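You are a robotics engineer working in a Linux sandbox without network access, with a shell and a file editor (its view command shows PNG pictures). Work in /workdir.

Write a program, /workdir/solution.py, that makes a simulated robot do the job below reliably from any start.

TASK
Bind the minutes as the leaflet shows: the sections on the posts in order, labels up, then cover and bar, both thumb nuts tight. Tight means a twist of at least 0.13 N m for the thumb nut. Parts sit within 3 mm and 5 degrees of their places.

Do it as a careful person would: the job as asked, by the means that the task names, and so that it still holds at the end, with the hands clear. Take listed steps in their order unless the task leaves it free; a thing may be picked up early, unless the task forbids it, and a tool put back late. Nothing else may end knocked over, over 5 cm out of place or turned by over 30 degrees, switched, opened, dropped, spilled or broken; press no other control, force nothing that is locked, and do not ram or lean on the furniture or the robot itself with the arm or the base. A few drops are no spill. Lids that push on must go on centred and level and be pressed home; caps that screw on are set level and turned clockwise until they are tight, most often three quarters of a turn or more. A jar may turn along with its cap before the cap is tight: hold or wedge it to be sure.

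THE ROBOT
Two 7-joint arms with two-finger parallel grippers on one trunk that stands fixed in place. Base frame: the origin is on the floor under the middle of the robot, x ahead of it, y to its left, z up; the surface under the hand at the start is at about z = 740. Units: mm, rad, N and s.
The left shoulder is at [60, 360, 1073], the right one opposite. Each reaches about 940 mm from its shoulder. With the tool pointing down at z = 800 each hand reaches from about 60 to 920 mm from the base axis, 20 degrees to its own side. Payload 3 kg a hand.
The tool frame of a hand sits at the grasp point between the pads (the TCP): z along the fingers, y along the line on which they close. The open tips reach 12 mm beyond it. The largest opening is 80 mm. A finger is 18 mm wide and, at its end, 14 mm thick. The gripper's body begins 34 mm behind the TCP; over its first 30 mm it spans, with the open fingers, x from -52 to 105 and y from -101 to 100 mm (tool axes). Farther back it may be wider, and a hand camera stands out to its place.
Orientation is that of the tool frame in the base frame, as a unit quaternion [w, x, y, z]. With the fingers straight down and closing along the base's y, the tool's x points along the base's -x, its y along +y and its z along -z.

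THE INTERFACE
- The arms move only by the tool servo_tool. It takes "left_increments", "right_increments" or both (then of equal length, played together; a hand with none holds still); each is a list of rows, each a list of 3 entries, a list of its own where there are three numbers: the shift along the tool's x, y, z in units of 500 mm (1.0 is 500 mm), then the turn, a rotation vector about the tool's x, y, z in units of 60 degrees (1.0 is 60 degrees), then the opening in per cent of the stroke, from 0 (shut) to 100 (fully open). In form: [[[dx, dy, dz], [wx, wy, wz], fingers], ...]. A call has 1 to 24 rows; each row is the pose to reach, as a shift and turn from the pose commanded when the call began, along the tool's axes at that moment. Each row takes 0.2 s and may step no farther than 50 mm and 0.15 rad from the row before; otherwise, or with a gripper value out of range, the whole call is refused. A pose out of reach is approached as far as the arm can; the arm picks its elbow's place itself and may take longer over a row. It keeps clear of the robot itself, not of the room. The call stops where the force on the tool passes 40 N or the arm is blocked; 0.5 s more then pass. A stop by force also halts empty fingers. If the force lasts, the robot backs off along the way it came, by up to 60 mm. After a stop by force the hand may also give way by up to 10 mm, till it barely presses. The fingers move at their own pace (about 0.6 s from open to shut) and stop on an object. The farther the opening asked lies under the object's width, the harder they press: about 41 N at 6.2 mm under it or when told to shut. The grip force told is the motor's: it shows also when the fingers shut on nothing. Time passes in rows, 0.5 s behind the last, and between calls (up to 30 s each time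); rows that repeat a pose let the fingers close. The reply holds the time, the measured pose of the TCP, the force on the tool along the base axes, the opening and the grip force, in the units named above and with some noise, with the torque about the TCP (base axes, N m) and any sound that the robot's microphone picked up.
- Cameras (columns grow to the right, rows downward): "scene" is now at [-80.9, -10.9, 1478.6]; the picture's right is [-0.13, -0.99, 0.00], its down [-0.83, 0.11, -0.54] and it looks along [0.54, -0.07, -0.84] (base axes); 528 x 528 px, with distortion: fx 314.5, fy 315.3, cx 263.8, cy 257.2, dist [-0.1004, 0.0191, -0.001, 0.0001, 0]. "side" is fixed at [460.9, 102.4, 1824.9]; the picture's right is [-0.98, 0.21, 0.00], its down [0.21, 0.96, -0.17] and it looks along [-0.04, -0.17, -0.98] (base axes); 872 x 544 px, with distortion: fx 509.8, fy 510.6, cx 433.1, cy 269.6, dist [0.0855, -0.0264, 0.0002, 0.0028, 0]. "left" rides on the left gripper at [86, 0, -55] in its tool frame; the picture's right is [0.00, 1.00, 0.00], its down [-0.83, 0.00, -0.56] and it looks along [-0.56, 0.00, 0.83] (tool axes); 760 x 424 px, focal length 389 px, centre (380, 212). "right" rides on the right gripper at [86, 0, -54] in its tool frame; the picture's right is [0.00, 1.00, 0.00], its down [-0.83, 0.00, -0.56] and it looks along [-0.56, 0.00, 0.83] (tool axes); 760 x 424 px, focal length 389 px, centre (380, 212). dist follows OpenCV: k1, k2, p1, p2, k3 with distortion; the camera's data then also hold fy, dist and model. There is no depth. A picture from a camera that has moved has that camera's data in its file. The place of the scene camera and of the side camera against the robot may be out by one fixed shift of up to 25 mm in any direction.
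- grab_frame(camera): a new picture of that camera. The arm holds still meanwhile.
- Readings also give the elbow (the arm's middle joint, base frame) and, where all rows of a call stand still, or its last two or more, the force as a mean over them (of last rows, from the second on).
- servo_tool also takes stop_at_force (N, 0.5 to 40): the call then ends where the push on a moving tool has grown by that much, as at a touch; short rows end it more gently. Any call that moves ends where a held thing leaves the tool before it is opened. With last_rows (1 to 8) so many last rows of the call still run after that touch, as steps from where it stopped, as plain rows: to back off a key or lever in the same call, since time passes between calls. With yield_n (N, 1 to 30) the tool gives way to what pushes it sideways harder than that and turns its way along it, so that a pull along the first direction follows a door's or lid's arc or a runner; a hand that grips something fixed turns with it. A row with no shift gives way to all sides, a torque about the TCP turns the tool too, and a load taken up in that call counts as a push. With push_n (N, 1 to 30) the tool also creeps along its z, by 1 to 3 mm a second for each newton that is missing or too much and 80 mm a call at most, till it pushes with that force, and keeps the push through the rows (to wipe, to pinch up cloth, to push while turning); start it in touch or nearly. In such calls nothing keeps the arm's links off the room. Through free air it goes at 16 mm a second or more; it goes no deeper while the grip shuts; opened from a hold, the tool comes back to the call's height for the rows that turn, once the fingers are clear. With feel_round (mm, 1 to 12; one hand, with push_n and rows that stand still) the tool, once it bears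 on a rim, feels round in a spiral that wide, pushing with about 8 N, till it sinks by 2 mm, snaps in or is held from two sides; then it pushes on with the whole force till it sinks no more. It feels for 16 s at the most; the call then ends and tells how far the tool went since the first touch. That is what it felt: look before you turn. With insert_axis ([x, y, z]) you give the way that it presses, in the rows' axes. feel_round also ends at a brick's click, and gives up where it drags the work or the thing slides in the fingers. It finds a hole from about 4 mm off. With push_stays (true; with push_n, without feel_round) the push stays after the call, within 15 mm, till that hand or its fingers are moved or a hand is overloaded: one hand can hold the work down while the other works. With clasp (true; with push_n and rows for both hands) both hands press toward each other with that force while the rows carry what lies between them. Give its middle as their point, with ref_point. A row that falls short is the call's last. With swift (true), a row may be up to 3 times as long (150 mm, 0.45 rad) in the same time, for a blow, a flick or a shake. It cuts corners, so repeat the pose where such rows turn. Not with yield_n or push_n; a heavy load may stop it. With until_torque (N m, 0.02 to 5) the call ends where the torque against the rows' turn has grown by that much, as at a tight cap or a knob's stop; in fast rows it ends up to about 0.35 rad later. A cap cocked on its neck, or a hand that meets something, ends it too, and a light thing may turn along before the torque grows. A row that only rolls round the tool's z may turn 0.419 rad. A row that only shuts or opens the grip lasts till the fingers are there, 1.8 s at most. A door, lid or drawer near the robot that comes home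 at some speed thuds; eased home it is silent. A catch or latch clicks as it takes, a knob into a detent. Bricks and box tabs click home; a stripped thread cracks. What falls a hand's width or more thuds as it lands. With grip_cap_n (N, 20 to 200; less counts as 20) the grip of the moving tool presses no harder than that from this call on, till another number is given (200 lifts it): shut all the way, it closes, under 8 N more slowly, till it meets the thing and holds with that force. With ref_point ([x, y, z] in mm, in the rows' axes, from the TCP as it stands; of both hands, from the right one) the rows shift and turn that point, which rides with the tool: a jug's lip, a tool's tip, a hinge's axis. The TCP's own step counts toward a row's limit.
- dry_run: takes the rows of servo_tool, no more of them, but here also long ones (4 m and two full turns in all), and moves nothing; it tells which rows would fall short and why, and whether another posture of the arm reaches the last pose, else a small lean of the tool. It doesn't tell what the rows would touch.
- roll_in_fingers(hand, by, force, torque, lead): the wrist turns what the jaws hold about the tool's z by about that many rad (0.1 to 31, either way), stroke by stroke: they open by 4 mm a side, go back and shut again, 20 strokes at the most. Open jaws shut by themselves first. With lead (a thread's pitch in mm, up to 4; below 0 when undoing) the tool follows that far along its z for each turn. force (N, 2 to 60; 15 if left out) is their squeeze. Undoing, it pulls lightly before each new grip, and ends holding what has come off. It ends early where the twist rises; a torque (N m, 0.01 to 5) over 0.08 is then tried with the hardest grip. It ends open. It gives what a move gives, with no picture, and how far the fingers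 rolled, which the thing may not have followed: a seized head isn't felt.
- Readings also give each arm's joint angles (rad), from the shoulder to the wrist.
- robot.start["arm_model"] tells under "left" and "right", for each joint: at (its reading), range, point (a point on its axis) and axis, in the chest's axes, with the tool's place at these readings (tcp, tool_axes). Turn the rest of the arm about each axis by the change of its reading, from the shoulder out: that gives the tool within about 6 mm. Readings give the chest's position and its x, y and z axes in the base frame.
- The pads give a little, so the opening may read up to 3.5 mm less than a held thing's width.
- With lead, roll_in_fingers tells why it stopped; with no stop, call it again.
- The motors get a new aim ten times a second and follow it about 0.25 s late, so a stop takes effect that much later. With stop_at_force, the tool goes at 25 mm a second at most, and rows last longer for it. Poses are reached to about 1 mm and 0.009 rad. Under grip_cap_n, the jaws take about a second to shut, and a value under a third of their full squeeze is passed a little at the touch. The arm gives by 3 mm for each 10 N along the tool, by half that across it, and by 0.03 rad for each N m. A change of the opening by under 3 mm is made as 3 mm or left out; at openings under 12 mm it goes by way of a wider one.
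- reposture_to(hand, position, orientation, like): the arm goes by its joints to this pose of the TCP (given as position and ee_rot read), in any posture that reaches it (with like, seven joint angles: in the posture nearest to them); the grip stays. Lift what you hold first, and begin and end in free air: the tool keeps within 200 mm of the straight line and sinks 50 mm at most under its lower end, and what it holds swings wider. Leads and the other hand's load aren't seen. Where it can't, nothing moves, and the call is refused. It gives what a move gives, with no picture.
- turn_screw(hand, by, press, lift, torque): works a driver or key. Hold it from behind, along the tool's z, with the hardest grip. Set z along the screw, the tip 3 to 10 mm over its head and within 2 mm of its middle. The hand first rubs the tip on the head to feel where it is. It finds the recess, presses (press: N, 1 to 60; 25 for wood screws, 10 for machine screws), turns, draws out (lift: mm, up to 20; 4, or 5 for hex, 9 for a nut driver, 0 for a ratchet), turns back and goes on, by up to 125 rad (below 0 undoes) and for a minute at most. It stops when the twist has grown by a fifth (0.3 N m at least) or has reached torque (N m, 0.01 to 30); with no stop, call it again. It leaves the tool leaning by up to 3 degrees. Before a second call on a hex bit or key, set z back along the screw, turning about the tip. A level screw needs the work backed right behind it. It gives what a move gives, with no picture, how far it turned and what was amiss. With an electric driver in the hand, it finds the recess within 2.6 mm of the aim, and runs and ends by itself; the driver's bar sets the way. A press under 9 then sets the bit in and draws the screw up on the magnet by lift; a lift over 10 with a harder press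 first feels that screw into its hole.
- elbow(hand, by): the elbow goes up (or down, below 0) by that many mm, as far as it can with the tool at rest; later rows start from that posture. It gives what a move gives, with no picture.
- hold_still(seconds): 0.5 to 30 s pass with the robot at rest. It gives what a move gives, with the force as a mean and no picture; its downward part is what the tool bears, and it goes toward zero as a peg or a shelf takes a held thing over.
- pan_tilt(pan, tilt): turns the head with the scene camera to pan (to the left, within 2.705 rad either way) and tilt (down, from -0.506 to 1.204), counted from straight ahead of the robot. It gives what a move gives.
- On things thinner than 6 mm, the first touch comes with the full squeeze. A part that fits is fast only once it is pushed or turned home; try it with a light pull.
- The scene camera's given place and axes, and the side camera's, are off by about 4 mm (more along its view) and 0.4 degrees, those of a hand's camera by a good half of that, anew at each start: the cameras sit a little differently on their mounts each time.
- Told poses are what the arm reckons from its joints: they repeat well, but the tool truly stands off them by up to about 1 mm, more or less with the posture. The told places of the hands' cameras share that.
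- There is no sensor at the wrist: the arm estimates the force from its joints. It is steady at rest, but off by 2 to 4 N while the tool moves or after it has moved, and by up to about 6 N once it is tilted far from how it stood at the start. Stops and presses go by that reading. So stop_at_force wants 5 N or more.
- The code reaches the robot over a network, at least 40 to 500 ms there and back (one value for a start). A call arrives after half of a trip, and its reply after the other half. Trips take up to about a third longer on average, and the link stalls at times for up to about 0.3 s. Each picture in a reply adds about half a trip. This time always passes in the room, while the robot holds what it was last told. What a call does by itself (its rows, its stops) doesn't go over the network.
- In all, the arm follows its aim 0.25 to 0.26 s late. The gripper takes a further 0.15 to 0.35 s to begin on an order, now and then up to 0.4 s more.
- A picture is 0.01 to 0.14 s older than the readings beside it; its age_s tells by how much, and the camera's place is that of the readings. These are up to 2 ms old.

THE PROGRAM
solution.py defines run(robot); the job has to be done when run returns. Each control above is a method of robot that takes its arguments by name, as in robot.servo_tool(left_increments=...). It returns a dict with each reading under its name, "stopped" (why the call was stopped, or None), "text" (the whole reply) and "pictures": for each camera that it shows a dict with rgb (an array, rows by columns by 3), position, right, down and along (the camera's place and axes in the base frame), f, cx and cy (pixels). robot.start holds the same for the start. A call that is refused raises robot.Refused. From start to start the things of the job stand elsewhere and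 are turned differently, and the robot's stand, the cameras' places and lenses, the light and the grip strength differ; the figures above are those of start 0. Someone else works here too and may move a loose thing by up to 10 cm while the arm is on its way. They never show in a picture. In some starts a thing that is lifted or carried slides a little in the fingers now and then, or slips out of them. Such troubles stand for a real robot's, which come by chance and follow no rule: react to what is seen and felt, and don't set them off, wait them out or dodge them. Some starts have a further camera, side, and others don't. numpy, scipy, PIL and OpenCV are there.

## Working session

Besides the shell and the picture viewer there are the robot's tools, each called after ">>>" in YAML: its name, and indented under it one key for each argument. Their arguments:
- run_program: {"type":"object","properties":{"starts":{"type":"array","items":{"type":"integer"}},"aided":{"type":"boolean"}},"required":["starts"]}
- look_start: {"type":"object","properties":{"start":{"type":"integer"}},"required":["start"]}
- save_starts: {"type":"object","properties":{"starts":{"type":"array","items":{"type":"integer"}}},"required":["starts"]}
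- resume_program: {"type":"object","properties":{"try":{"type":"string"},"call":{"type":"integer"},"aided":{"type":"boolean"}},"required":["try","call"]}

Start 0 reads:
clock: 0.0
left_position: [482.9, 44.0, 1024.6]
left_ee_rot: [0.0, 0.0, 1.0, 0.0]
left_force: [0.0, 0.0, 0.0]
left_moment: [0.0, 0.0, 0.0]
left_opening: 80.0
left_grasp_force: 0.0
left_joint angles: [0.49, -0.007, 0.152, 2.203, 0.0, 0.946, 0.641]
left_elbow: [124.0, 312.1, 1390.0]
right_position: [415.5, -397.3, 1009.4]
right_ee_rot: [0.0, 0.002, 1.0, 0.0]
right_force: [0.0, 0.0, 0.0]
right_moment: [0.0, 0.0, 0.0]
right_opening: 80.0
right_grasp_force: 0.0
right_joint angles: [-0.152, -0.515, 0.049, 2.751, 0.03, 0.906, -0.126]
right_elbow: [-22.1, -343.1, 1389.1]
chest position: [-0.1, -0.1, 1072.9]
chest axes: [[1.0, 0.0, 0.0], [0.0, 1.0, 0.0], [0.0, 0.0, 1.0]]
head pan, tilt: [-0.131, 1.0]
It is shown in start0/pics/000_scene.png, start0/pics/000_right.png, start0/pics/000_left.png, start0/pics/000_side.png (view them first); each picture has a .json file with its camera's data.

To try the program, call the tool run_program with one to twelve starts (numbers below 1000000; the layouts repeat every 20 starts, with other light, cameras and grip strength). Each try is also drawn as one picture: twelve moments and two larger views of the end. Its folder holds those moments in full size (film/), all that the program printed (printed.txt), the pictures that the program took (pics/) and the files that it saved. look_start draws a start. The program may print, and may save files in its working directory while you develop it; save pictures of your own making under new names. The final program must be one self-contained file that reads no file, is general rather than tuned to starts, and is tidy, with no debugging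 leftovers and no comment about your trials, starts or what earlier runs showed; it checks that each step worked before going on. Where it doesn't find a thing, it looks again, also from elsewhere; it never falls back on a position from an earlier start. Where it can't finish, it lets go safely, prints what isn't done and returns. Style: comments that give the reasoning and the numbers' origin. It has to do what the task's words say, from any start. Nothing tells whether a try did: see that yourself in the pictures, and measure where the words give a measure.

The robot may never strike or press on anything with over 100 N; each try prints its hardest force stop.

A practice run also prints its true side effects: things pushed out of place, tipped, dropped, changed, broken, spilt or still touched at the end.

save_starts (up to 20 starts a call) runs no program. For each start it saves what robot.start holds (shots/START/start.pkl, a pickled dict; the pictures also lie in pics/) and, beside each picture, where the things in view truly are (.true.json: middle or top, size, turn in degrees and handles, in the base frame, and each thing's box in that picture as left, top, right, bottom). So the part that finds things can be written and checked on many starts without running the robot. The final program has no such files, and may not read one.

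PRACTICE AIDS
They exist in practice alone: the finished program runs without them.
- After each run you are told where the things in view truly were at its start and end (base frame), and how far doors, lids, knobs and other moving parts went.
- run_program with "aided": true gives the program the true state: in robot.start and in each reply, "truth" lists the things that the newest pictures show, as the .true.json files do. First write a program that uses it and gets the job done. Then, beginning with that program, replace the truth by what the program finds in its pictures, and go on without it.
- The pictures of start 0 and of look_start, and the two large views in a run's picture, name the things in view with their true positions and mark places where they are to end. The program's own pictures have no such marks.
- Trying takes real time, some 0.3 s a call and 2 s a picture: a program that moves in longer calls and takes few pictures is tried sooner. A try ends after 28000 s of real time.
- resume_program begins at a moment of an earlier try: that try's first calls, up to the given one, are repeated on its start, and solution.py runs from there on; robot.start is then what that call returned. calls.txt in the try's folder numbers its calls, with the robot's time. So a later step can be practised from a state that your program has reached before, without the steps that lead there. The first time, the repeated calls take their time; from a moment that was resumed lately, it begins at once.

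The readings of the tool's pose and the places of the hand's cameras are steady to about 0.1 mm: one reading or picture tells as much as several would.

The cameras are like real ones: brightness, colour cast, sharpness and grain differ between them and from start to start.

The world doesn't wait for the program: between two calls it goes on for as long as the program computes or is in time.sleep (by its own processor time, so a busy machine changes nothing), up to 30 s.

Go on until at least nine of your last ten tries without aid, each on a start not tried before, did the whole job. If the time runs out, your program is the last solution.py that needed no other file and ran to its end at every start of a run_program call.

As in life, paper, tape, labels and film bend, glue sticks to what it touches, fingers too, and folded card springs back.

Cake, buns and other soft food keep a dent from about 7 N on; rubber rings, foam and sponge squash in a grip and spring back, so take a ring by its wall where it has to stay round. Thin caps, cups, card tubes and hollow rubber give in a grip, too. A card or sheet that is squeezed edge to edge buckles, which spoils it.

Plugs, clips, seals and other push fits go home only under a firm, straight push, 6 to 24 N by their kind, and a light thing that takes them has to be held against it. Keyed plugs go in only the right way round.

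```bash
cd /workdir; ls -laR . | head -60; cat start0/pics/*.json; nproc; free -g; python3 -c "import cv2, scipy, numpy; print(cv2.__version__, scipy.__version__, numpy.__version__)"
```

```text
.:
total 16
drwxr-xr-x  4 agent agent 4096 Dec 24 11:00 .
drwxr-xr-x 22 root  root  4096 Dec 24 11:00 ..
drwxr-xr-x  2 agent agent 4096 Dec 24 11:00 pics
drwxr-xr-x  3 agent agent 4096 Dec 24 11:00 start0

./pics:
total 8
drwxr-xr-x 2 agent agent 4096 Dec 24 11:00 .
drwxr-xr-x 4 agent agent 4096 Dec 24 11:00 ..

./start0:
total 12
drwxr-xr-x 3 agent agent 4096 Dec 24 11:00 .
drwxr-xr-x 4 agent agent 4096 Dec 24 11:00 ..
drwxr-xr-x 2 agent agent 4096 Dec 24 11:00 pics

./start0/pics:
total 1880
drwxr-xr-x 2 agent agent   4096 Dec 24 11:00 .
drwxr-xr-x 3 agent agent   4096 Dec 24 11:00 ..
-rw-r--r-- 1 agent agent    194 Jan  1  1970 000_left.json
-rw-r--r-- 1 agent agent 436912 Jan  1  1970 000_left.png
-rw-r--r-- 1 agent agent    196 Jan  1  1970 000_right.json
-rw-r--r-- 1 agent agent 413916 Jan  1  1970 000_right.png
-rw-r--r-- 1 agent agent    275 Jan  1  1970 000_scene.json
-rw-r--r-- 1 agent agent 426911 Jan  1  1970 000_scene.png
-rw-r--r-- 1 agent agent    274 Jan  1  1970 000_side.json
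-rw-r--r-- 1 agent agent 613350 Jan  1  1970 000_side.png
{"position": [397.7, 43.3, 1078.6], "right": [-0.0005, 1.0, -0.0009], "down": [0.8271, 0.0008, 0.5621], "along": [0.5621, -0.0005, -0.8271], "f": 388.8, "cx": 380.0, "cy": 212.0, "age_s": 0.089}{"position": [329.6, -397.5, 1063.9], "right": [0.0018, 1.0, -0.0016], "down": [0.8269, -0.0005, 0.5624], "along": [0.5624, -0.0024, -0.8269], "f": 388.8, "cx": 380.0, "cy": 212.0, "age_s": 0.079}{"position": [-80.9, -10.9, 1478.6], "right": [-0.1299, -0.9915, 0.0], "down": [-0.8347, 0.1094, -0.5398], "along": [0.5352, -0.0701, -0.8418], "f": 314.5, "cx": 263.8, "cy": 257.2, "fy": 315.3, "dist": [-0.1004, 0.0191, -0.001, 0.0001, 0], "model": "radial", "age_s": 0.076}{"position": [460.9, 102.4, 1824.9], "right": [-0.9774, 0.2115, 0.0], "down": [0.2082, 0.9626, -0.1734], "along": [-0.0367, -0.1694, -0.9849], "f": 509.8, "cx": 433.1, "cy": 269.6, "fy": 510.6, "dist": [0.0855, -0.0264, 0.0002, 0.0028, 0], "model": "radial", "age_s": 0.085}2
               total        used        free      shared  buff/cache   available
Mem:               3           0           3           0           0           3
Swap:              0           0           0
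4.12.0 1.16.1 2.3.5
```

View /workdir/start0/pics/000_scene.png

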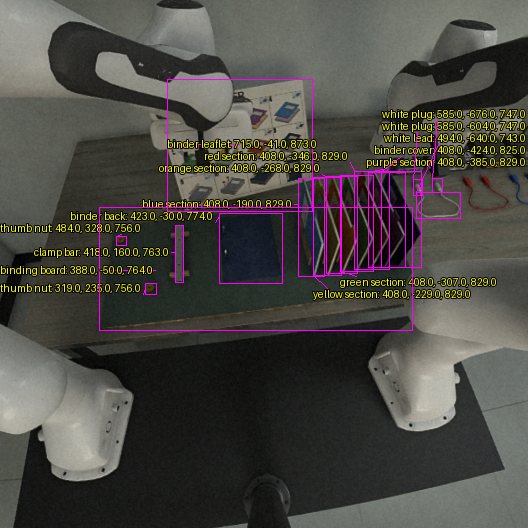

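View /workdir/start0/pics/000_right.png

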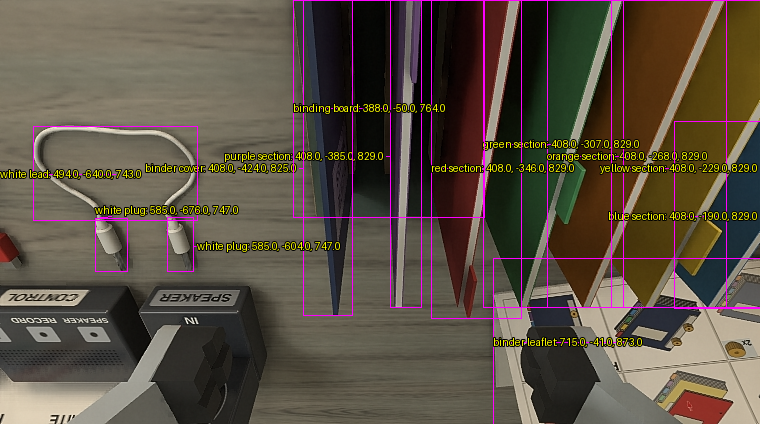

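View /workdir/start0/pics/000_left.png

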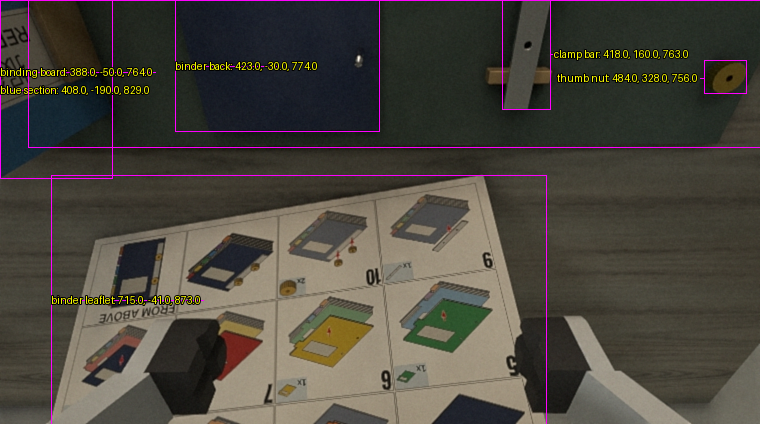

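View /workdir/start0/pics/000_side.png

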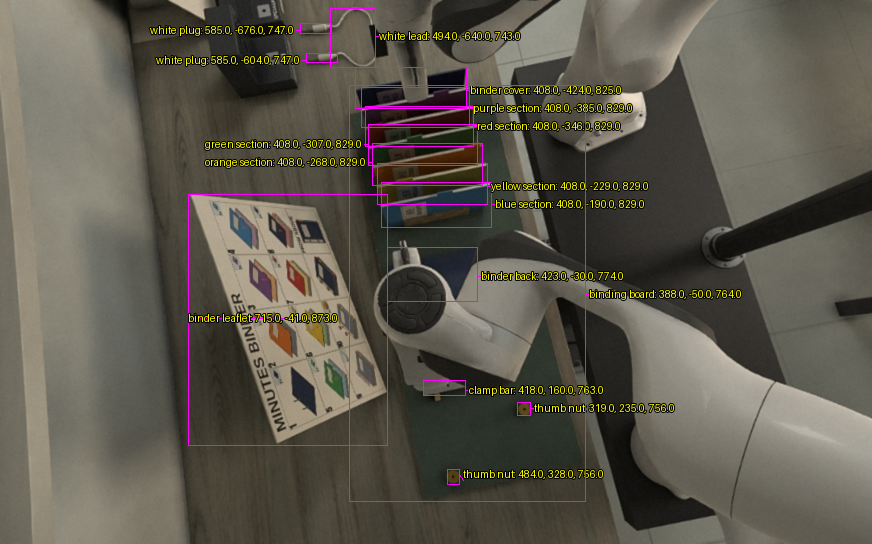

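>>> save_starts:
  starts: [0,1,2,3,4,5,6,7,8,9,10,11,12,13,14,15,16,17,18,19]

```text
shots/0: start.pkl, pics/000_scene.true.json, pics/000_right.true.json, pics/000_left.true.json, pics/000_side.true.json
shots/1: start.pkl, pics/000_scene.true.json, pics/000_right.true.json, pics/000_left.true.json, pics/000_side.true.json
shots/2: start.pkl, pics/000_scene.true.json, pics/000_right.true.json, pics/000_left.true.json, pics/000_side.true.json
shots/3: start.pkl, pics/000_scene.true.json, pics/000_right.true.json, pics/000_left.true.json, pics/000_side.true.json
shots/4: start.pkl, pics/000_scene.true.json, pics/000_right.true.json, pics/000_left.true.json, pics/000_side.true.json
shots/5: start.pkl, pics/000_scene.true.json, pics/000_right.true.json, pics/000_left.true.json, pics/000_side.true.json
shots/6: start.pkl, pics/000_scene.true.json, pics/000_right.true.json, pics/000_left.true.json, pics/000_side.true.json
shots/7: start.pkl, pics/000_scene.true.json, pics/000_right.true.json, pics/000_left.true.json, pics/000_side.true.json
shots/8: start.pkl, pics/000_scene.true.json, pics/000_right.true.json, pics/000_left.true.json, pics/000_side.true.json
shots/9: start.pkl, pics/000_scene.true.json, pics/000_right.true.json, pics/000_left.true.json, pics/000_side.true.json
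shots/10: start.pkl, pics/000_scene.true.json, pics/000_right.true.json, pics/000_left.true.json, pics/000_side.true.json
shots/11: start.pkl, pics/000_scene.true.json, pics/000_right.true.json, pics/000_left.true.json, pics/000_side.true.json
shots/12: start.pkl, pics/000_scene.true.json, pics/000_right.true.json, pics/000_left.true.json, pics/000_side.true.json
shots/13: start.pkl, pics/000_scene.true.json, pics/000_right.true.json, pics/000_left.true.json, pics/000_side.true.json
shots/14: start.pkl, pics/000_scene.true.json, pics/000_right.true.json, pics/000_left.true.json, pics/000_side.true.json
shots/15: start.pkl, pics/000_scene.true.json, pics/000_right.true.json, pics/000_left.true.json, pics/000_side.true.json
shots/16: start.pkl, pics/000_scene.true.json, pics/000_right.true.json, pics/000_left.true.json, pics/000_side.true.json
shots/17: start.pkl, pics/000_scene.true.json, pics/000_right.true.json, pics/000_left.true.json, pics/000_side.true.json
shots/18: start.pkl, pics/000_scene.true.json, pics/000_right.true.json, pics/000_left.true.json, pics/000_side.true.json
shots/19: start.pkl, pics/000_scene.true.json, pics/000_right.true.json, pics/000_left.true.json, pics/000_side.true.json
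```

```bash
cd /workdir; ls shots/0 shots/0/pics; cat shots/0/pics/000_scene.true.json; echo; python3 -c "
import pickle
s=pickle.load(open('shots/0/start.pkl','rb'))
for k,v in s.items():
    if k=='pictures':
        for c,p in v.items(): print(c,{a:(b if a!='rgb' else b.shape) for a,b in p.items()})
    else: print(k,repr(v)[:3000])
"; for i in $(seq 0 19); do ls shots/$i/pics | grep png | tr '\n' ' '; echo; done
```

```text
shots/0:
pics
start.pkl

shots/0/pics:
000_left.json
000_left.png
000_left.true.json
000_right.json
000_right.png
000_right.true.json
000_scene.json
000_scene.png
000_scene.true.json
000_side.json
000_side.png
000_side.true.json
{"time_s": 0.0, "things": [{"name": "orange section", "centre": [408.0, -268.0, 829.0], "size": [161.0, 210.0, 5.0], "yaw": 41.0, "tilt": 90, "foot_top_z": [749.0, 910.0], "box": [326, 176, 357, 273]}, {"name": "purple section", "centre": [408.0, -385.0, 829.0], "size": [161.0, 210.0, 5.0], "yaw": 40.0, "tilt": 90, "foot_top_z": [749.0, 910.0], "box": [368, 172, 405, 267]}, {"name": "blue section", "centre": [408.0, -190.0, 829.0], "size": [161.0, 210.0, 5.0], "yaw": 40.0, "tilt": 90, "foot_top_z": [749.0, 910.0], "box": [298, 178, 324, 276]}, {"name": "green section", "centre": [408.0, -307.0, 829.0], "size": [161.0, 210.0, 5.0], "yaw": 39.0, "tilt": 90, "foot_top_z": [749.0, 910.0], "box": [340, 175, 373, 271]}, {"name": "yellow section", "centre": [408.0, -229.0, 829.0], "size": [161.0, 210.0, 5.0], "yaw": 38.0, "tilt": 90, "foot_top_z": [749.0, 910.0], "box": [313, 177, 341, 275]}, {"name": "red section", "centre": [408.0, -346.0, 829.0], "size": [161.0, 210.0, 5.0], "yaw": 38.0, "tilt": 90, "foot_top_z": [749.0, 910.0], "box": [354, 171, 389, 269]}, {"name": "binder cover", "centre": [408.0, -424.0, 825.0], "size":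 [152.0, 216.0, 3.0], "yaw": -52.0, "tilt": 90, "foot_top_z": [749.0, 901.0], "box": [381, 171, 421, 267]}, {"name": "clamp bar", "centre": [418.0, 160.0, 763.0], "size": [20.0, 180.0, 4.0], "yaw": -90.0, "tilt": 0, "foot_top_z": [761.0, 765.0], "box": [175, 225, 183, 282]}, {"name": "thumb nut", "centre": [484.0, 328.0, 756.0], "size": [24.0, 24.0, 14.0], "yaw": 1.0, "tilt": 0, "foot_top_z": [749.0, 763.0], "box": [116, 236, 126, 245]}, {"name": "thumb nut", "centre": [319.0, 235.0, 756.0], "size": [24.0, 24.0, 14.0], "yaw": 61.0, "tilt": 0, "foot_top_z": [749.0, 763.0], "box": [145, 283, 156, 294]}, {"name": "binder back", "centre": [423.0, -30.0, 774.0], "size": [152.0, 216.0, 50.0], "yaw": -90.0, "tilt": 0, "foot_top_z": [749.0, 799.0], "box": [219, 213, 282, 283]}, {"name": "binder leaflet", "centre": [715.0, -41.0, 873.0], "size": [420.0, 193.0, 265.0], "yaw": -79.0, "tilt": 0, "foot_top_z": [740.0, 1005.0], "box": [167, 79, 312, 211]}, {"name": "binding board", "centre": [388.0, -50.0, 764.0], "size": [820.0, 320.0, 49.0], "yaw": -90.0, "tilt": 0, "foot_top_z": [740.0, 789.0], "box": [99, 207, 412, 330]}, {"name": "white lead", "centre": [494.0, -640.0, 743.0], "corners": [[467.0, -698.0, 742.0], [553.0, -676.0, 747.0], [553.0, -604.0, 747.0], [471.0, -578.0, 742.0]], "top_z": 747.0, "box": [416, 192, 460, 218]}, {"name": "white plug", "centre": [585.0, -604.0, 747.0], "size": [15.0, 15.0, 69.0], "yaw": -90.0, "tilt": 90, "foot_top_z": [740.0, 755.0], "box": [413, 179, 422, 195]}, {"name": "white plug", "centre": [585.0, -676.0, 747.0], "size": [15.0, 15.0, 69.0], "yaw": -90.0, "tilt": 90, "foot_top_z": [740.0, 755.0], "box": [432, 178, 442, 192]}]}
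stopped None
text 'clock: 0.0\nleft_position: [482.9, 44.0, 1024.6]\nleft_ee_rot: [0.0, 0.0, 1.0, 0.0]\nleft_force: [0.0, 0.0, 0.0]\nleft_moment: [0.0, 0.0, 0.0]\nleft_opening: 80.0\nleft_grasp_force: 0.0\nleft_joint angles: [0.49, -0.007, 0.152, 2.203, 0.0, 0.946, 0.641]\nleft_elbow: [124.0, 312.1, 1390.0]\nright_position: [415.5, -397.3, 1009.4]\nright_ee_rot: [0.0, 0.002, 1.0, 0.0]\nright_force: [0.0, 0.0, 0.0]\nright_moment: [0.0, 0.0, 0.0]\nright_opening: 80.0\nright_grasp_force: 0.0\nright_joint angles: [-0.152, -0.515, 0.049, 2.751, 0.03, 0.906, -0.126]\nright_elbow: [-22.1, -343.1, 1389.1]\nchest position: [-0.1, -0.1, 1072.9]\nchest axes: [[1.0, 0.0, 0.0], [0.0, 1.0, 0.0], [0.0, 0.0, 1.0]]\nhead pan, tilt: [-0.131, 1.0]'
clock 0.0
left_position [482.9, 44.0, 1024.6]
left_ee_rot [0.0, 0.0, 1.0, 0.0]
left_force [0.0, 0.0, 0.0]
left_moment [0.0, 0.0, 0.0]
left_opening 80.0
left_grasp_force 0.0
left_joint angles [0.49, -0.007, 0.152, 2.203, 0.0, 0.946, 0.641]
left_elbow [124.0, 312.1, 1390.0]
right_position [415.5, -397.3, 1009.4]
right_ee_rot [0.0, 0.002, 1.0, 0.0]
right_force [0.0, 0.0, 0.0]
right_moment [0.0, 0.0, 0.0]
right_opening 80.0
right_grasp_force 0.0
right_joint angles [-0.152, -0.515, 0.049, 2.751, 0.03, 0.906, -0.126]
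right_elbow [-22.1, -343.1, 1389.1]
chest position [-0.1, -0.1, 1072.9]
chest axes [[1.0, 0.0, 0.0], [0.0, 1.0, 0.0], [0.0, 0.0, 1.0]]
head pan, tilt [-0.131, 1.0]
scene {'position': array([ -80.9,  -10.9, 1478.6]), 'right': array([-0.1299, -0.9915,  0.    ]), 'down': array([-0.8347,  0.1094, -0.5398]), 'along': array([ 0.5352, -0.0701, -0.8418]), 'f': 314.5, 'cx': 263.8, 'cy': 257.2, 'fy': 315.3, 'dist': array([-1.004e-01,  1.910e-02, -1.000e-03,  1.000e-04,  0.000e+00]), 'model': 'radial', 'age_s': 0.076, 'rgb': (528, 528, 3)}
right {'position': array([ 329.6, -397.5, 1063.9]), 'right': array([ 0.0018,  1.    , -0.0016]), 'down': array([ 8.269e-01, -5.000e-04,  5.624e-01]), 'along': array([ 0.5624, -0.0024, -0.8269]), 'f': 388.8, 'cx': 380.0, 'cy': 212.0, 'age_s': 0.079, 'rgb': (424, 760, 3)}
left {'position': array([ 397.7,   43.3, 1078.6]), 'right': array([-5.e-04,  1.e+00, -9.e-04]), 'down': array([8.271e-01, 8.000e-04, 5.621e-01]), 'along': array([ 5.621e-01, -5.000e-04, -8.271e-01]), 'f': 388.8, 'cx': 380.0, 'cy': 212.0, 'age_s': 0.089, 'rgb': (424, 760, 3)}
side {'position': array([ 460.9,  102.4, 1824.9]), 'right': array([-0.9774,  0.2115,  0.    ]), 'down': array([ 0.2082,  0.9626, -0.1734]), 'along': array([-0.0367, -0.1694, -0.9849]), 'f': 509.8, 'cx': 433.1, 'cy': 269.6, 'fy': 510.6, 'dist': array([ 0.0855, -0.0264,  0.0002,  0.0028,  0.    ]), 'model': 'radial', 'age_s': 0.085, 'rgb': (544, 872, 3)}
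arm_model {'left': {'at': [0.48991, -0.00646, 0.15202, 2.20243, 0.0007, 0.94614, 0.64088], 'range': [[-2.86234, 2.86234], [-1.72788, 1.72788], [-2.86234, 2.86234], [0.10472, 3.03687], [-2.86234, 2.86234], [-0.57596, 3.12414], [-3.64774, 2.07694]], 'point': [[60.0, 360.0, 0.0], [60.0, 360.0, 0.0], [58.2, 361.0, 316.0], [124.3, 311.6, 316.5], [412.4, 96.4, 158.7], [412.4, 96.4, 158.7], [482.9, 43.8, 51.6]], 'axis': [[0.0, 0.0, -1.0], [0.4705, 0.8824, 0.0], [0.0057, -0.003, -1.0], [0.5987, 0.801, 0.001], [-0.6498, 0.485, 0.5853], [0.5984, 0.8012, 0.0004], [0.0003, -0.0006, 1.0]], 'slides': [False, False, False, False, False, False, False], 'tcp': [482.9, 43.8, -48.4], 'tool_axes': [[-1.0, 0.0005, 0.0003], [0.0005, 1.0, 0.0006], [-0.0003, 0.0006, -1.0]]}, 'right': {'at': [-0.15219, -0.5147, 0.04904, 2.75046, 0.03019, 0.9053, -0.12566], 'range': [[-2.86234, 2.86234], [-1.72788, 1.72788], [-2.86234, 2.86234], [0.10472, 3.03687], [-2.86234, 2.86234], [-0.57596, 3.12414], [-3.64774, 2.07694]], 'point': [[60.0, -360.0, 0.0], [60.0, -360.0, 0.0], [-93.8, -336.4, 275.1], [-22.3, -343.3, 315.6], [328.2, -386.0, 143.5], [328.2, -386.0, 143.5], [415.5, -397.3, 36.5]], 'axis': [[0.0, 0.0, 1.0], [0.1516, 0.9884, 0.0], [-0.4866, 0.0746, 0.8704], [0.1093, 0.9937, -0.0241], [0.7803, -0.1008, -0.6172], [0.1279, 0.9918, -0.0003], [0.0002, -0.0003, -1.0]], 'slides': [False, False, False, False, False, False, False], 'tcp': [415.5, -397.3, -63.5], 'tool_axes': [[-1.0, 0.0027, -0.0002], [0.0027, 1.0, -0.0003], [0.0002, -0.0003, -1.0]]}}
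000_left.png 000_right.png 000_scene.png 000_side.png 
000_left.png 000_right.png 000_scene.png 000_side.png 
000_left.png 000_right.png 000_scene.png 000_side.png 
000_left.png 000_right.png 000_scene.png 000_side.png 
000_left.png 000_right.png 000_scene.png 000_side.png 
000_left.png 000_right.png 000_scene.png 000_side.png 
000_left.png 000_right.png 000_scene.png 000_side.png 
000_left.png 000_right.png 000_scene.png 000_side.png 
000_left.png 000_right.png 000_scene.png 000_side.png 
000_left.png 000_right.png 000_scene.png 000_side.png 
000_left.png 000_right.png 000_scene.png 000_side.png 
000_left.png 000_right.png 000_scene.png 000_side.png 
000_left.png 000_right.png 000_scene.png 000_side.png 
000_left.png 000_right.png 000_scene.png 000_side.png 
000_left.png 000_right.png 000_scene.png 000_side.png 
000_left.png 000_right.png 000_scene.png 000_side.png 
000_left.png 000_right.png 000_scene.png 000_side.png 
000_left.png 000_right.png 000_scene.png 000_side.png 
000_left.png 000_right.png 000_scene.png 000_side.png 
000_left.png 000_right.png 000_scene.png 000_side.png 
```

```bash
cd /workdir; mkdir -p tools tmp; cat > tools/summ.py <<'E'
import json,glob,pickle
for i in range(20):
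    th={}
    for f in glob.glob(f'shots/{i}/pics/*.true.json'):
        for t in json.load(open(f))['things']:
            th[(t['name'],tuple(t['centre']))]=t
    s=pickle.load(open(f'shots/{i}/start.pkl','rb'))
    print('==',i,s['left_position'],s['right_position'],s['head pan, tilt'],s['chest position'])
    secs=sorted([(k[1][1],k[0].split()[0][:3],k[1][0],k[1][2]) for k in th if 'section' in k[0] or 'cover' in k[0]])
    print('  ',' '.join(f'{b}({c:.0f},{a:.0f})' for a,b,c,d in secs), secs[0][3])
    print('  ',' '.join(f"{k[0].split()[-1]}{tuple(int(x) for x in k[1])}y{t.get('yaw')}" for k,t in sorted(th.items()) if k[0] in('clamp bar','thumb nut','binder back','binder leaflet','binding board')))
    print('   other:',sorted(set(k[0] for k in th if not('section' in k[0] or 'bind' in k[0] or k[0] in('clamp bar','thumb nut')))))
E
python3 tools/summ.py
python3 -c "
from PIL import Image
W=Image.new('RGB',(528*4,528*3))
for i in range(12):
    W.paste(Image.open(f'shots/{i}/pics/000_scene.png'),((i%4)*528,(i//4)*528))
W.save('tmp/m.png')"
```

```text
== 0 [482.9, 44.0, 1024.6] [415.5, -397.3, 1009.4] [-0.131, 1.0] [-0.1, -0.1, 1072.9]
   bin(408,-424) pur(408,-385) red(408,-346) gre(408,-307) ora(408,-268) yel(408,-229) blu(408,-190) 825.0
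   back(423, -30, 774)y-90.0 leaflet(715, -41, 873)y-79.0 board(388, -50, 764)y-90.0 bar(418, 160, 763)y-90.0 nut(319, 235, 756)y61.0 nut(484, 328, 756)y1.0
   other: ['white lead', 'white plug']
== 1 [530.5, 104.5, 1038.2] [562.1, -276.9, 1030.9] [0.021, 0.822] [-0.2, -0.1, 1072.9]
   bin(558,-324) pur(558,-285) red(558,-246) gre(558,-207) ora(558,-168) yel(558,-129) blu(558,-90) 825.0
   back(573, 70, 774)y-90.0 leaflet(821, -41, 873)y-93.0 board(538, 50, 764)y-90.0 bar(568, 260, 763)y-90.0 nut(435, 351, 756)y84.0 nut(691, 250, 756)y149.0
   other: ['white lead', 'white plug']
== 2 [479.4, 74.4, 1013.3] [458.4, -374.2, 1002.6] [-0.093, 0.829] [-0.0, -0.2, 1073.1]
   bin(558,-424) pur(558,-385) red(558,-346) gre(558,-307) ora(558,-268) yel(558,-229) blu(558,-190) 825.0
   back(573, -30, 774)y-90.0 board(538, -50, 764)y-90.0 bar(568, 160, 763)y-90.0 nut(466, 233, 756)y-8.0 nut(470, 301, 756)y-37.0
   other: ['white lead', 'white plug']
== 3 [584.0, 40.3, 1071.3] [576.4, -390.2, 1062.5] [-0.044, 0.857] [-0.1, -0.1, 1073.1]
   bin(408,-374) pur(408,-335) red(408,-296) gre(408,-257) ora(408,-218) yel(408,-179) blu(408,-140) 825.0
   back(423, 20, 774)y-90.0 leaflet(673, 7, 873)y-93.0 board(388, 0, 764)y-90.0 bar(418, 210, 763)y-90.0 nut(295, 331, 756)y95.0 nut(404, 149, 756)y-96.0
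   other: ['loudspeaker', 'white lead', 'white plug']
== 4 [409.0, 43.0, 1092.2] [531.7, -431.8, 1074.2] [-0.237, 0.848] [0.1, -0.2, 1072.7]
   bin(508,-424) pur(508,-385) red(508,-346) gre(508,-307) ora(508,-268) yel(508,-229) blu(508,-190) 825.0
   back(523, -30, 774)y-90.0 board(488, -50, 764)y-90.0 bar(518, 160, 763)y-90.0 nut(435, 78, 756)y126.0 nut(635, 107, 756)y123.0
   other: ['loudspeaker', 'white lead', 'white plug']
== 5 [641.9, 242.5, 1026.6] [560.6, -289.9, 1093.6] [-0.101, 0.969] [0.0, 0.0, 1073.0]
   bin(558,-324) pur(558,-285) red(558,-246) gre(558,-207) ora(558,-168) yel(558,-129) blu(558,-90) 825.0
   back(573, 70, 774)y-90.0 leaflet(858, -2, 873)y-83.0 board(538, 50, 764)y-90.0 bar(568, 260, 763)y-90.0 nut(439, 163, 756)y-99.0 nut(589, 191, 756)y-16.0
   other: ['white lead', 'white plug']
== 6 [649.9, -22.3, 1014.3] [396.3, -349.0, 1022.5] [-0.332, 1.019] [-0.1, -0.1, 1073.1]
   bin(458,-474) pur(458,-435) red(458,-396) gre(458,-357) ora(458,-318) yel(458,-279) blu(458,-240) 825.0
   back(473, -80, 774)y-90.0 leaflet(741, 5, 873)y-92.0 board(438, -100, 764)y-90.0 bar(468, 110, 763)y-90.0 nut(557, 43, 756)y-68.0 nut(573, 180, 756)y-161.0
   other: []
== 7 [521.0, 141.1, 1079.9] [476.3, -399.0, 1080.8] [-0.108, 0.569] [0.1, -0.2, 1073.2]
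   bin(608,-424) pur(608,-385) red(608,-346) gre(608,-307) ora(608,-268) yel(608,-229) blu(608,-190) 825.0
   back(623, -30, 774)y-90.0 board(588, -50, 764)y-90.0 bar(618, 160, 763)y-90.0 nut(606, 212, 756)y91.0 nut(689, 273, 756)y87.0
   other: []
== 8 [628.9, 230.1, 1017.9] [558.1, -297.4, 1069.0] [-0.082, 0.876] [-0.2, 0.1, 1073.0]
   bin(608,-374) pur(608,-335) red(608,-296) gre(608,-257) ora(608,-218) yel(608,-179) blu(608,-140) 825.0
   back(623, 20, 774)y-90.0 leaflet(910, 56, 873)y-97.0 board(588, 0, 764)y-90.0 bar(618, 210, 763)y-90.0 nut(561, 369, 756)y-42.0 nut(708, 307, 756)y-145.0
   other: []
== 9 [580.6, 124.3, 1044.2] [542.6, -362.6, 1060.2] [-0.113, 0.96] [-0.1, -0.1, 1073.1]
   bin(608,-424) pur(608,-385) red(608,-346) gre(608,-307) ora(608,-268) yel(608,-229) blu(608,-190) 825.0
   back(623, -30, 774)y-90.0 leaflet(881, -14, 873)y-91.0 board(588, -50, 764)y-90.0 bar(618, 160, 763)y-90.0 nut(698, 95, 756)y-105.0 nut(713, 313, 756)y110.0
   other: ['white lead']
== 10 [522.8, 241.4, 1022.1] [565.5, -268.1, 1064.5] [0.141, 1.084] [-0.1, -0.1, 1073.1]
   bin(408,-274) pur(408,-235) red(408,-196) gre(408,-157) ora(408,-118) yel(408,-79) blu(408,-40) 825.0
   back(423, 120, 774)y-90.0 leaflet(668, 167, 873)y-90.0 board(388, 100, 764)y-90.0 bar(418, 310, 763)y-90.0 nut(382, 487, 756)y-36.0 nut(418, 257, 756)y144.0
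   other: ['loudspeaker', 'white lead', 'white plug']
== 11 [617.3, 253.4, 986.8] [548.3, -274.3, 1020.9] [0.101, 0.899] [0.0, 0.1, 1073.0]
   bin(458,-274) pur(458,-235) red(458,-196) gre(458,-157) ora(458,-118) yel(458,-79) blu(458,-40) 825.0
   back(473, 120, 774)y-90.0 leaflet(741, 137, 873)y-91.0 board(438, 100, 764)y-90.0 bar(468, 310, 763)y-90.0 nut(341, 393, 756)y44.0 nut(560, 374, 756)y86.0
   other: ['loudspeaker', 'white lead', 'white plug']
== 12 [485.3, 1.5, 995.0] [411.8, -413.2, 1027.4] [-0.068, 0.803] [-0.1, 0.0, 1072.9]
   bin(458,-424) pur(458,-385) red(458,-346) gre(458,-307) ora(458,-268) yel(458,-229) blu(458,-190) 825.0
   back(473, -30, 774)y-90.0 leaflet(752, -51, 873)y-91.0 board(438, -50, 764)y-90.0 bar(468, 160, 763)y-90.0 nut(337, 107, 756)y180.0 nut(425, 349, 756)y108.0
   other: ['white lead', 'white plug']
== 13 [496.5, 160.8, 1052.3] [527.3, -307.4, 1055.1] [-0.117, 0.901] [0.0, 0.1, 1073.1]
   bin(508,-374) pur(508,-335) red(508,-296) gre(508,-257) ora(508,-218) yel(508,-179) blu(508,-140) 825.0
   back(523, 20, 774)y-90.0 leaflet(812, -15, 873)y-80.0 board(488, 0, 764)y-90.0 bar(518, 210, 763)y-90.0 nut(466, 359, 756)y125.0 nut(565, 365, 756)y37.0
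   other: ['white lead', 'white plug']
== 14 [572.1, 145.3, 1021.9] [575.1, -387.9, 1007.6] [-0.169, 0.792] [0.1, -0.2, 1073.2]
   bin(508,-374) pur(508,-335) red(508,-296) gre(508,-257) ora(508,-218) yel(508,-179) blu(508,-140) 825.0
   back(523, 20, 774)y-90.0 leaflet(771, -19, 873)y-90.0 board(488, 0, 764)y-90.0 bar(518, 210, 763)y-90.0 nut(390, 218, 756)y-43.0 nut(500, 163, 756)y88.0
   other: ['white lead', 'white plug']
== 15 [605.5, 149.8, 997.8] [538.6, -217.9, 1025.9] [0.01, 0.785] [-0.0, 0.0, 1073.0]
   bin(608,-324) pur(608,-285) red(608,-246) gre(608,-207) ora(608,-168) yel(608,-129) blu(608,-90) 825.0
   back(623, 70, 774)y-90.0 leaflet(906, 130, 873)y-89.0 board(588, 50, 764)y-90.0 bar(618, 260, 763)y-90.0 nut(525, 402, 756)y100.0 nut(605, 342, 756)y69.0
   other: []
== 16 [553.8, 154.7, 1087.6] [491.7, -280.6, 1063.8] [0.002, 0.857] [-0.1, 0.1, 1073.1]
   bin(458,-374) pur(458,-335) red(458,-296) gre(458,-257) ora(458,-218) yel(458,-179) blu(458,-140) 825.0
   back(473, 20, 774)y-90.0 leaflet(763, 39, 873)y-83.0 board(438, 0, 764)y-90.0 bar(468, 210, 763)y-90.0 nut(422, 379, 756)y111.0 nut(561, 346, 756)y-145.0
   other: ['white lead', 'white plug']
== 17 [646.5, 162.7, 1030.1] [522.9, -379.1, 1094.6] [-0.195, 0.888] [0.0, 0.1, 1072.9]
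   bin(558,-374) pur(558,-335) red(558,-296) gre(558,-257) ora(558,-218) yel(558,-179) blu(558,-140) 825.0
   back(573, 20, 774)y-90.0 leaflet(838, 29, 873)y-96.0 board(538, 0, 764)y-90.0 bar(568, 210, 763)y-90.0 nut(583, 253, 756)y-4.0 nut(675, 325, 756)y33.0
   other: ['white lead', 'white plug']
== 18 [597.7, 300.2, 1030.0] [582.2, -222.4, 1003.8] [0.099, 0.935] [-0.0, 0.0, 1072.9]
   bin(458,-274) pur(458,-235) red(458,-196) gre(458,-157) ora(458,-118) yel(458,-79) blu(458,-40) 825.0
   back(473, 120, 774)y-90.0 leaflet(741, 52, 873)y-94.0 board(438, 100, 764)y-90.0 bar(468, 310, 763)y-90.0 nut(452, 436, 756)y-20.0 nut(538, 351, 756)y-36.0
   other: ['loudspeaker', 'white lead', 'white plug']
== 19 [509.8, 149.5, 1087.8] [534.6, -394.5, 1012.4] [-0.045, 0.822] [0.1, -0.1, 1073.2]
   bin(608,-374) pur(608,-335) red(608,-296) gre(608,-257) ora(608,-218) yel(608,-179) blu(608,-140) 825.0
   back(623, 20, 774)y-90.0 board(588, 0, 764)y-90.0 bar(618, 210, 763)y-90.0 nut(564, 266, 756)y57.0 nut(619, 128, 756)y-55.0
   other: ['white lead', 'white plug']
```

View /workdir/tmp/m.png

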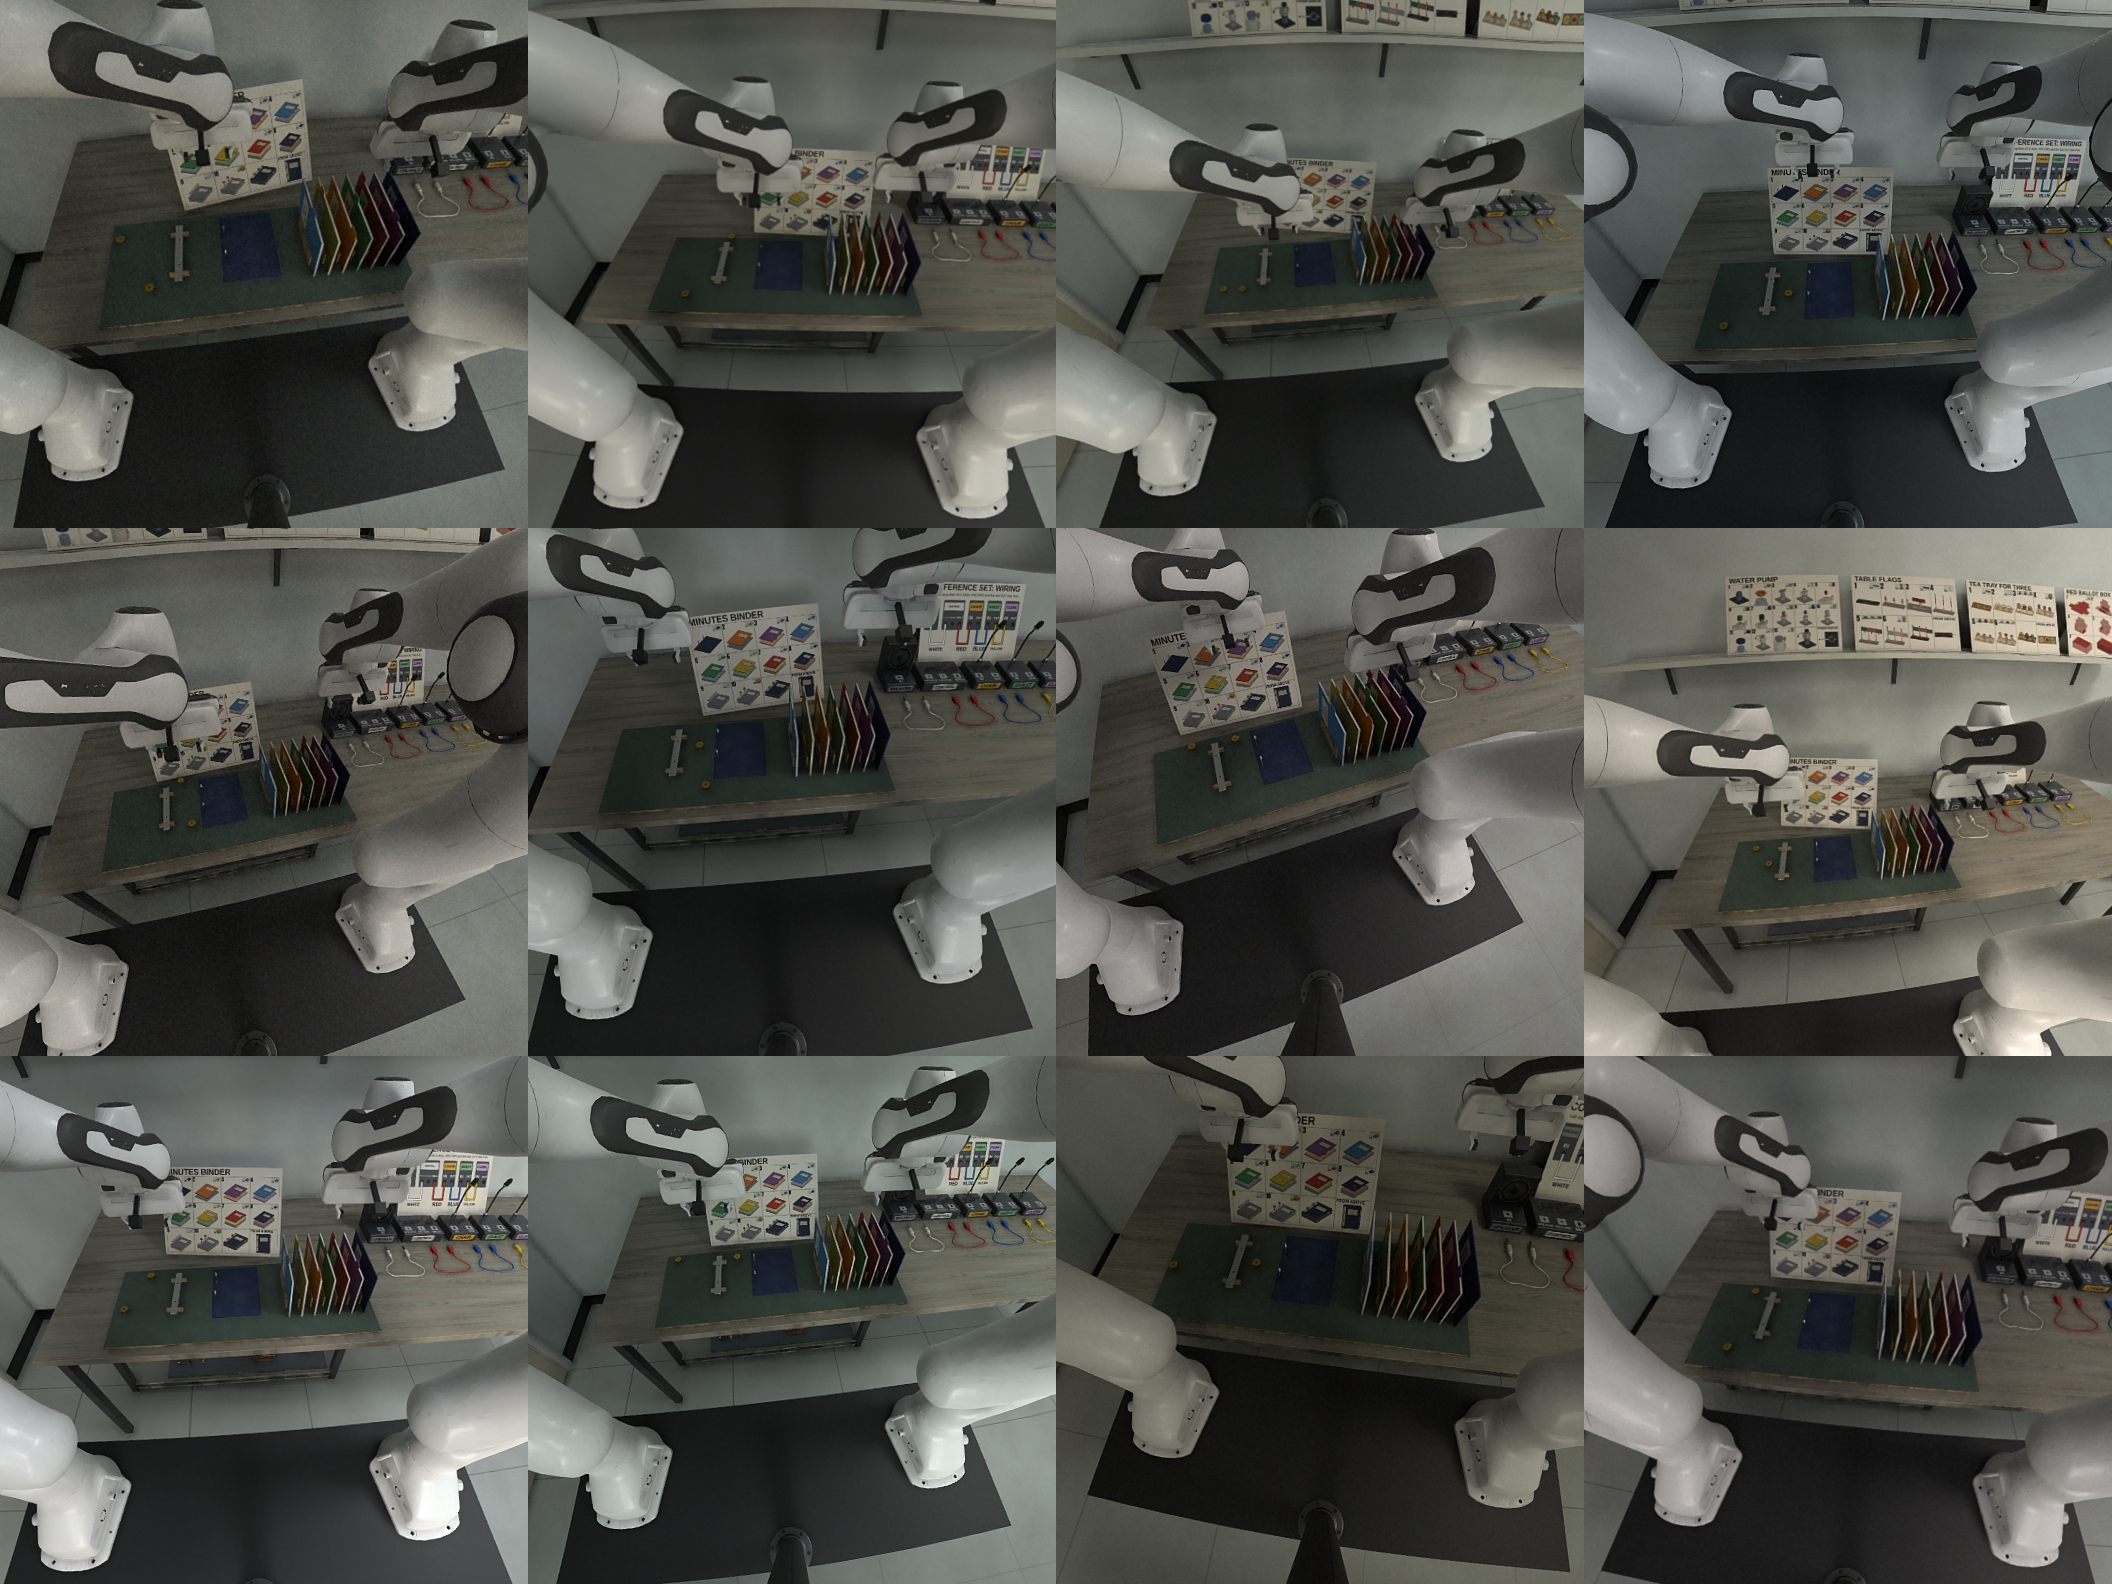

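```bash
cd /workdir; cat > tools/lib0.py <<'E'
import numpy as np, cv2, pickle
from scipy.spatial.transform import Rotation as Rot
def quat2R(q): return Rot.from_quat([q[1],q[2],q[3],q[0]]).as_matrix()
def R2quat(R):
    q=Rot.from_matrix(R).as_quat(); return [float(q[3]),float(q[0]),float(q[1]),float(q[2])]
def rot(axis,deg): return Rot.from_rotvec(np.radians(deg)*np.array(axis,float)/np.linalg.norm(axis)).as_matrix()
X,Y,Z=np.eye(3)
DOWN=np.diag([-1.,1,-1])
class Arm:
    def __init__(s,robot,side):
        s.robot=robot; s.side=side; s.take(robot.start); s.grip=s.opening/0.8 if s.opening>20 else 0
        s.grip=min(s.grip,100)
    def take(s,r):
        s.r=r; s.p=np.array(r[s.side+'_position'],float); s.R=quat2R(r[s.side+'_ee_rot']); s.opening=r[s.side+'_opening']; s.f=np.array(r[s.side+'_force'])
        s.q=r[s.side+'_joint angles']
    def rows(s,way,step=45,turn=0.14):
        out=[];p0,R0=s.p,s.R
        for p,R in way:
            p=np.array(p,float)
            w=Rot.from_matrix(R0.T@R).as_rotvec()
            n=max(1,int(np.ceil(max(np.linalg.norm(p-p0)/step,np.linalg.norm(w)/turn))))
            for i in range(1,n+1):
                out.append((p0+(p-p0)*i/n,R0@Rot.from_rotvec(w*i/n).as_matrix()))
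            p0,R0=p,R
        return out
    def play(s,poses,**kw):
        rows=[[list(s.R.T@(p-s.p)/500),list(Rot.from_matrix(s.R.T@R).as_rotvec()/(np.pi/3)),s.grip] for p,R in poses]
        r=s.robot.servo_tool(**{s.side+'_increments':rows},**kw); s.take(r); return r
    def go(s,p,R=None,step=45,turn=0.14,**kw):
        R=s.R if R is None else R
        poses=s.rows([(p,R)],step,turn)
        for i in range(0,len(poses),24):
            r=s.play(poses[i:i+24],**kw)
            if r['stopped']: print('STOP',r['stopped']); break
        return r
    def set(s,mm,n=4,**kw):
        s.grip=float(mm/0.8); return s.play([(s.p,s.R)]*n,**kw)
    def pic(s):
        r=s.robot.grab_frame(camera=s.side); return r['pictures'][s.side]
E
cat > tools/e1.py <<'E'
def run(robot):
    L=Arm(robot,'left');R=Arm(robot,'right')
    r=R.go([380,-420,1050],DOWN); print(r['text']); print(r.keys(), r['pictures'].keys())
    r=L.go([470,-40,1080],DOWN@rot(Y,-15)); print(r['text'])
    L.pic()
    r=L.go([430,-30,900],DOWN); L.pic()
    r=L.go([480,10,850],DOWN@rot(Y,20)); L.pic()
    r=L.go([420,160,860],DOWN); L.pic()
    r=L.go([484,328,800],DOWN); L.pic()
    r=L.go([408,20,900],DOWN); 
    r=L.go([408,-20,880],rot(Z,-90)@DOWN@rot(Y,-30)); L.pic(); print(r['text'])
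    r=L.go([408,100,1000],DOWN); 
    r=R.go([408,-300,1000],DOWN); R.pic()
    r=R.go([408,-268,950],DOWN@rot(Y,20)); R.pic()
    r=R.go([408,-190,950],DOWN); R.pic()
    r=R.go([408,-424,950],DOWN); R.pic()
E
cat tools/lib0.py tools/e1.py > solution.py
```

```text
(no output)
```

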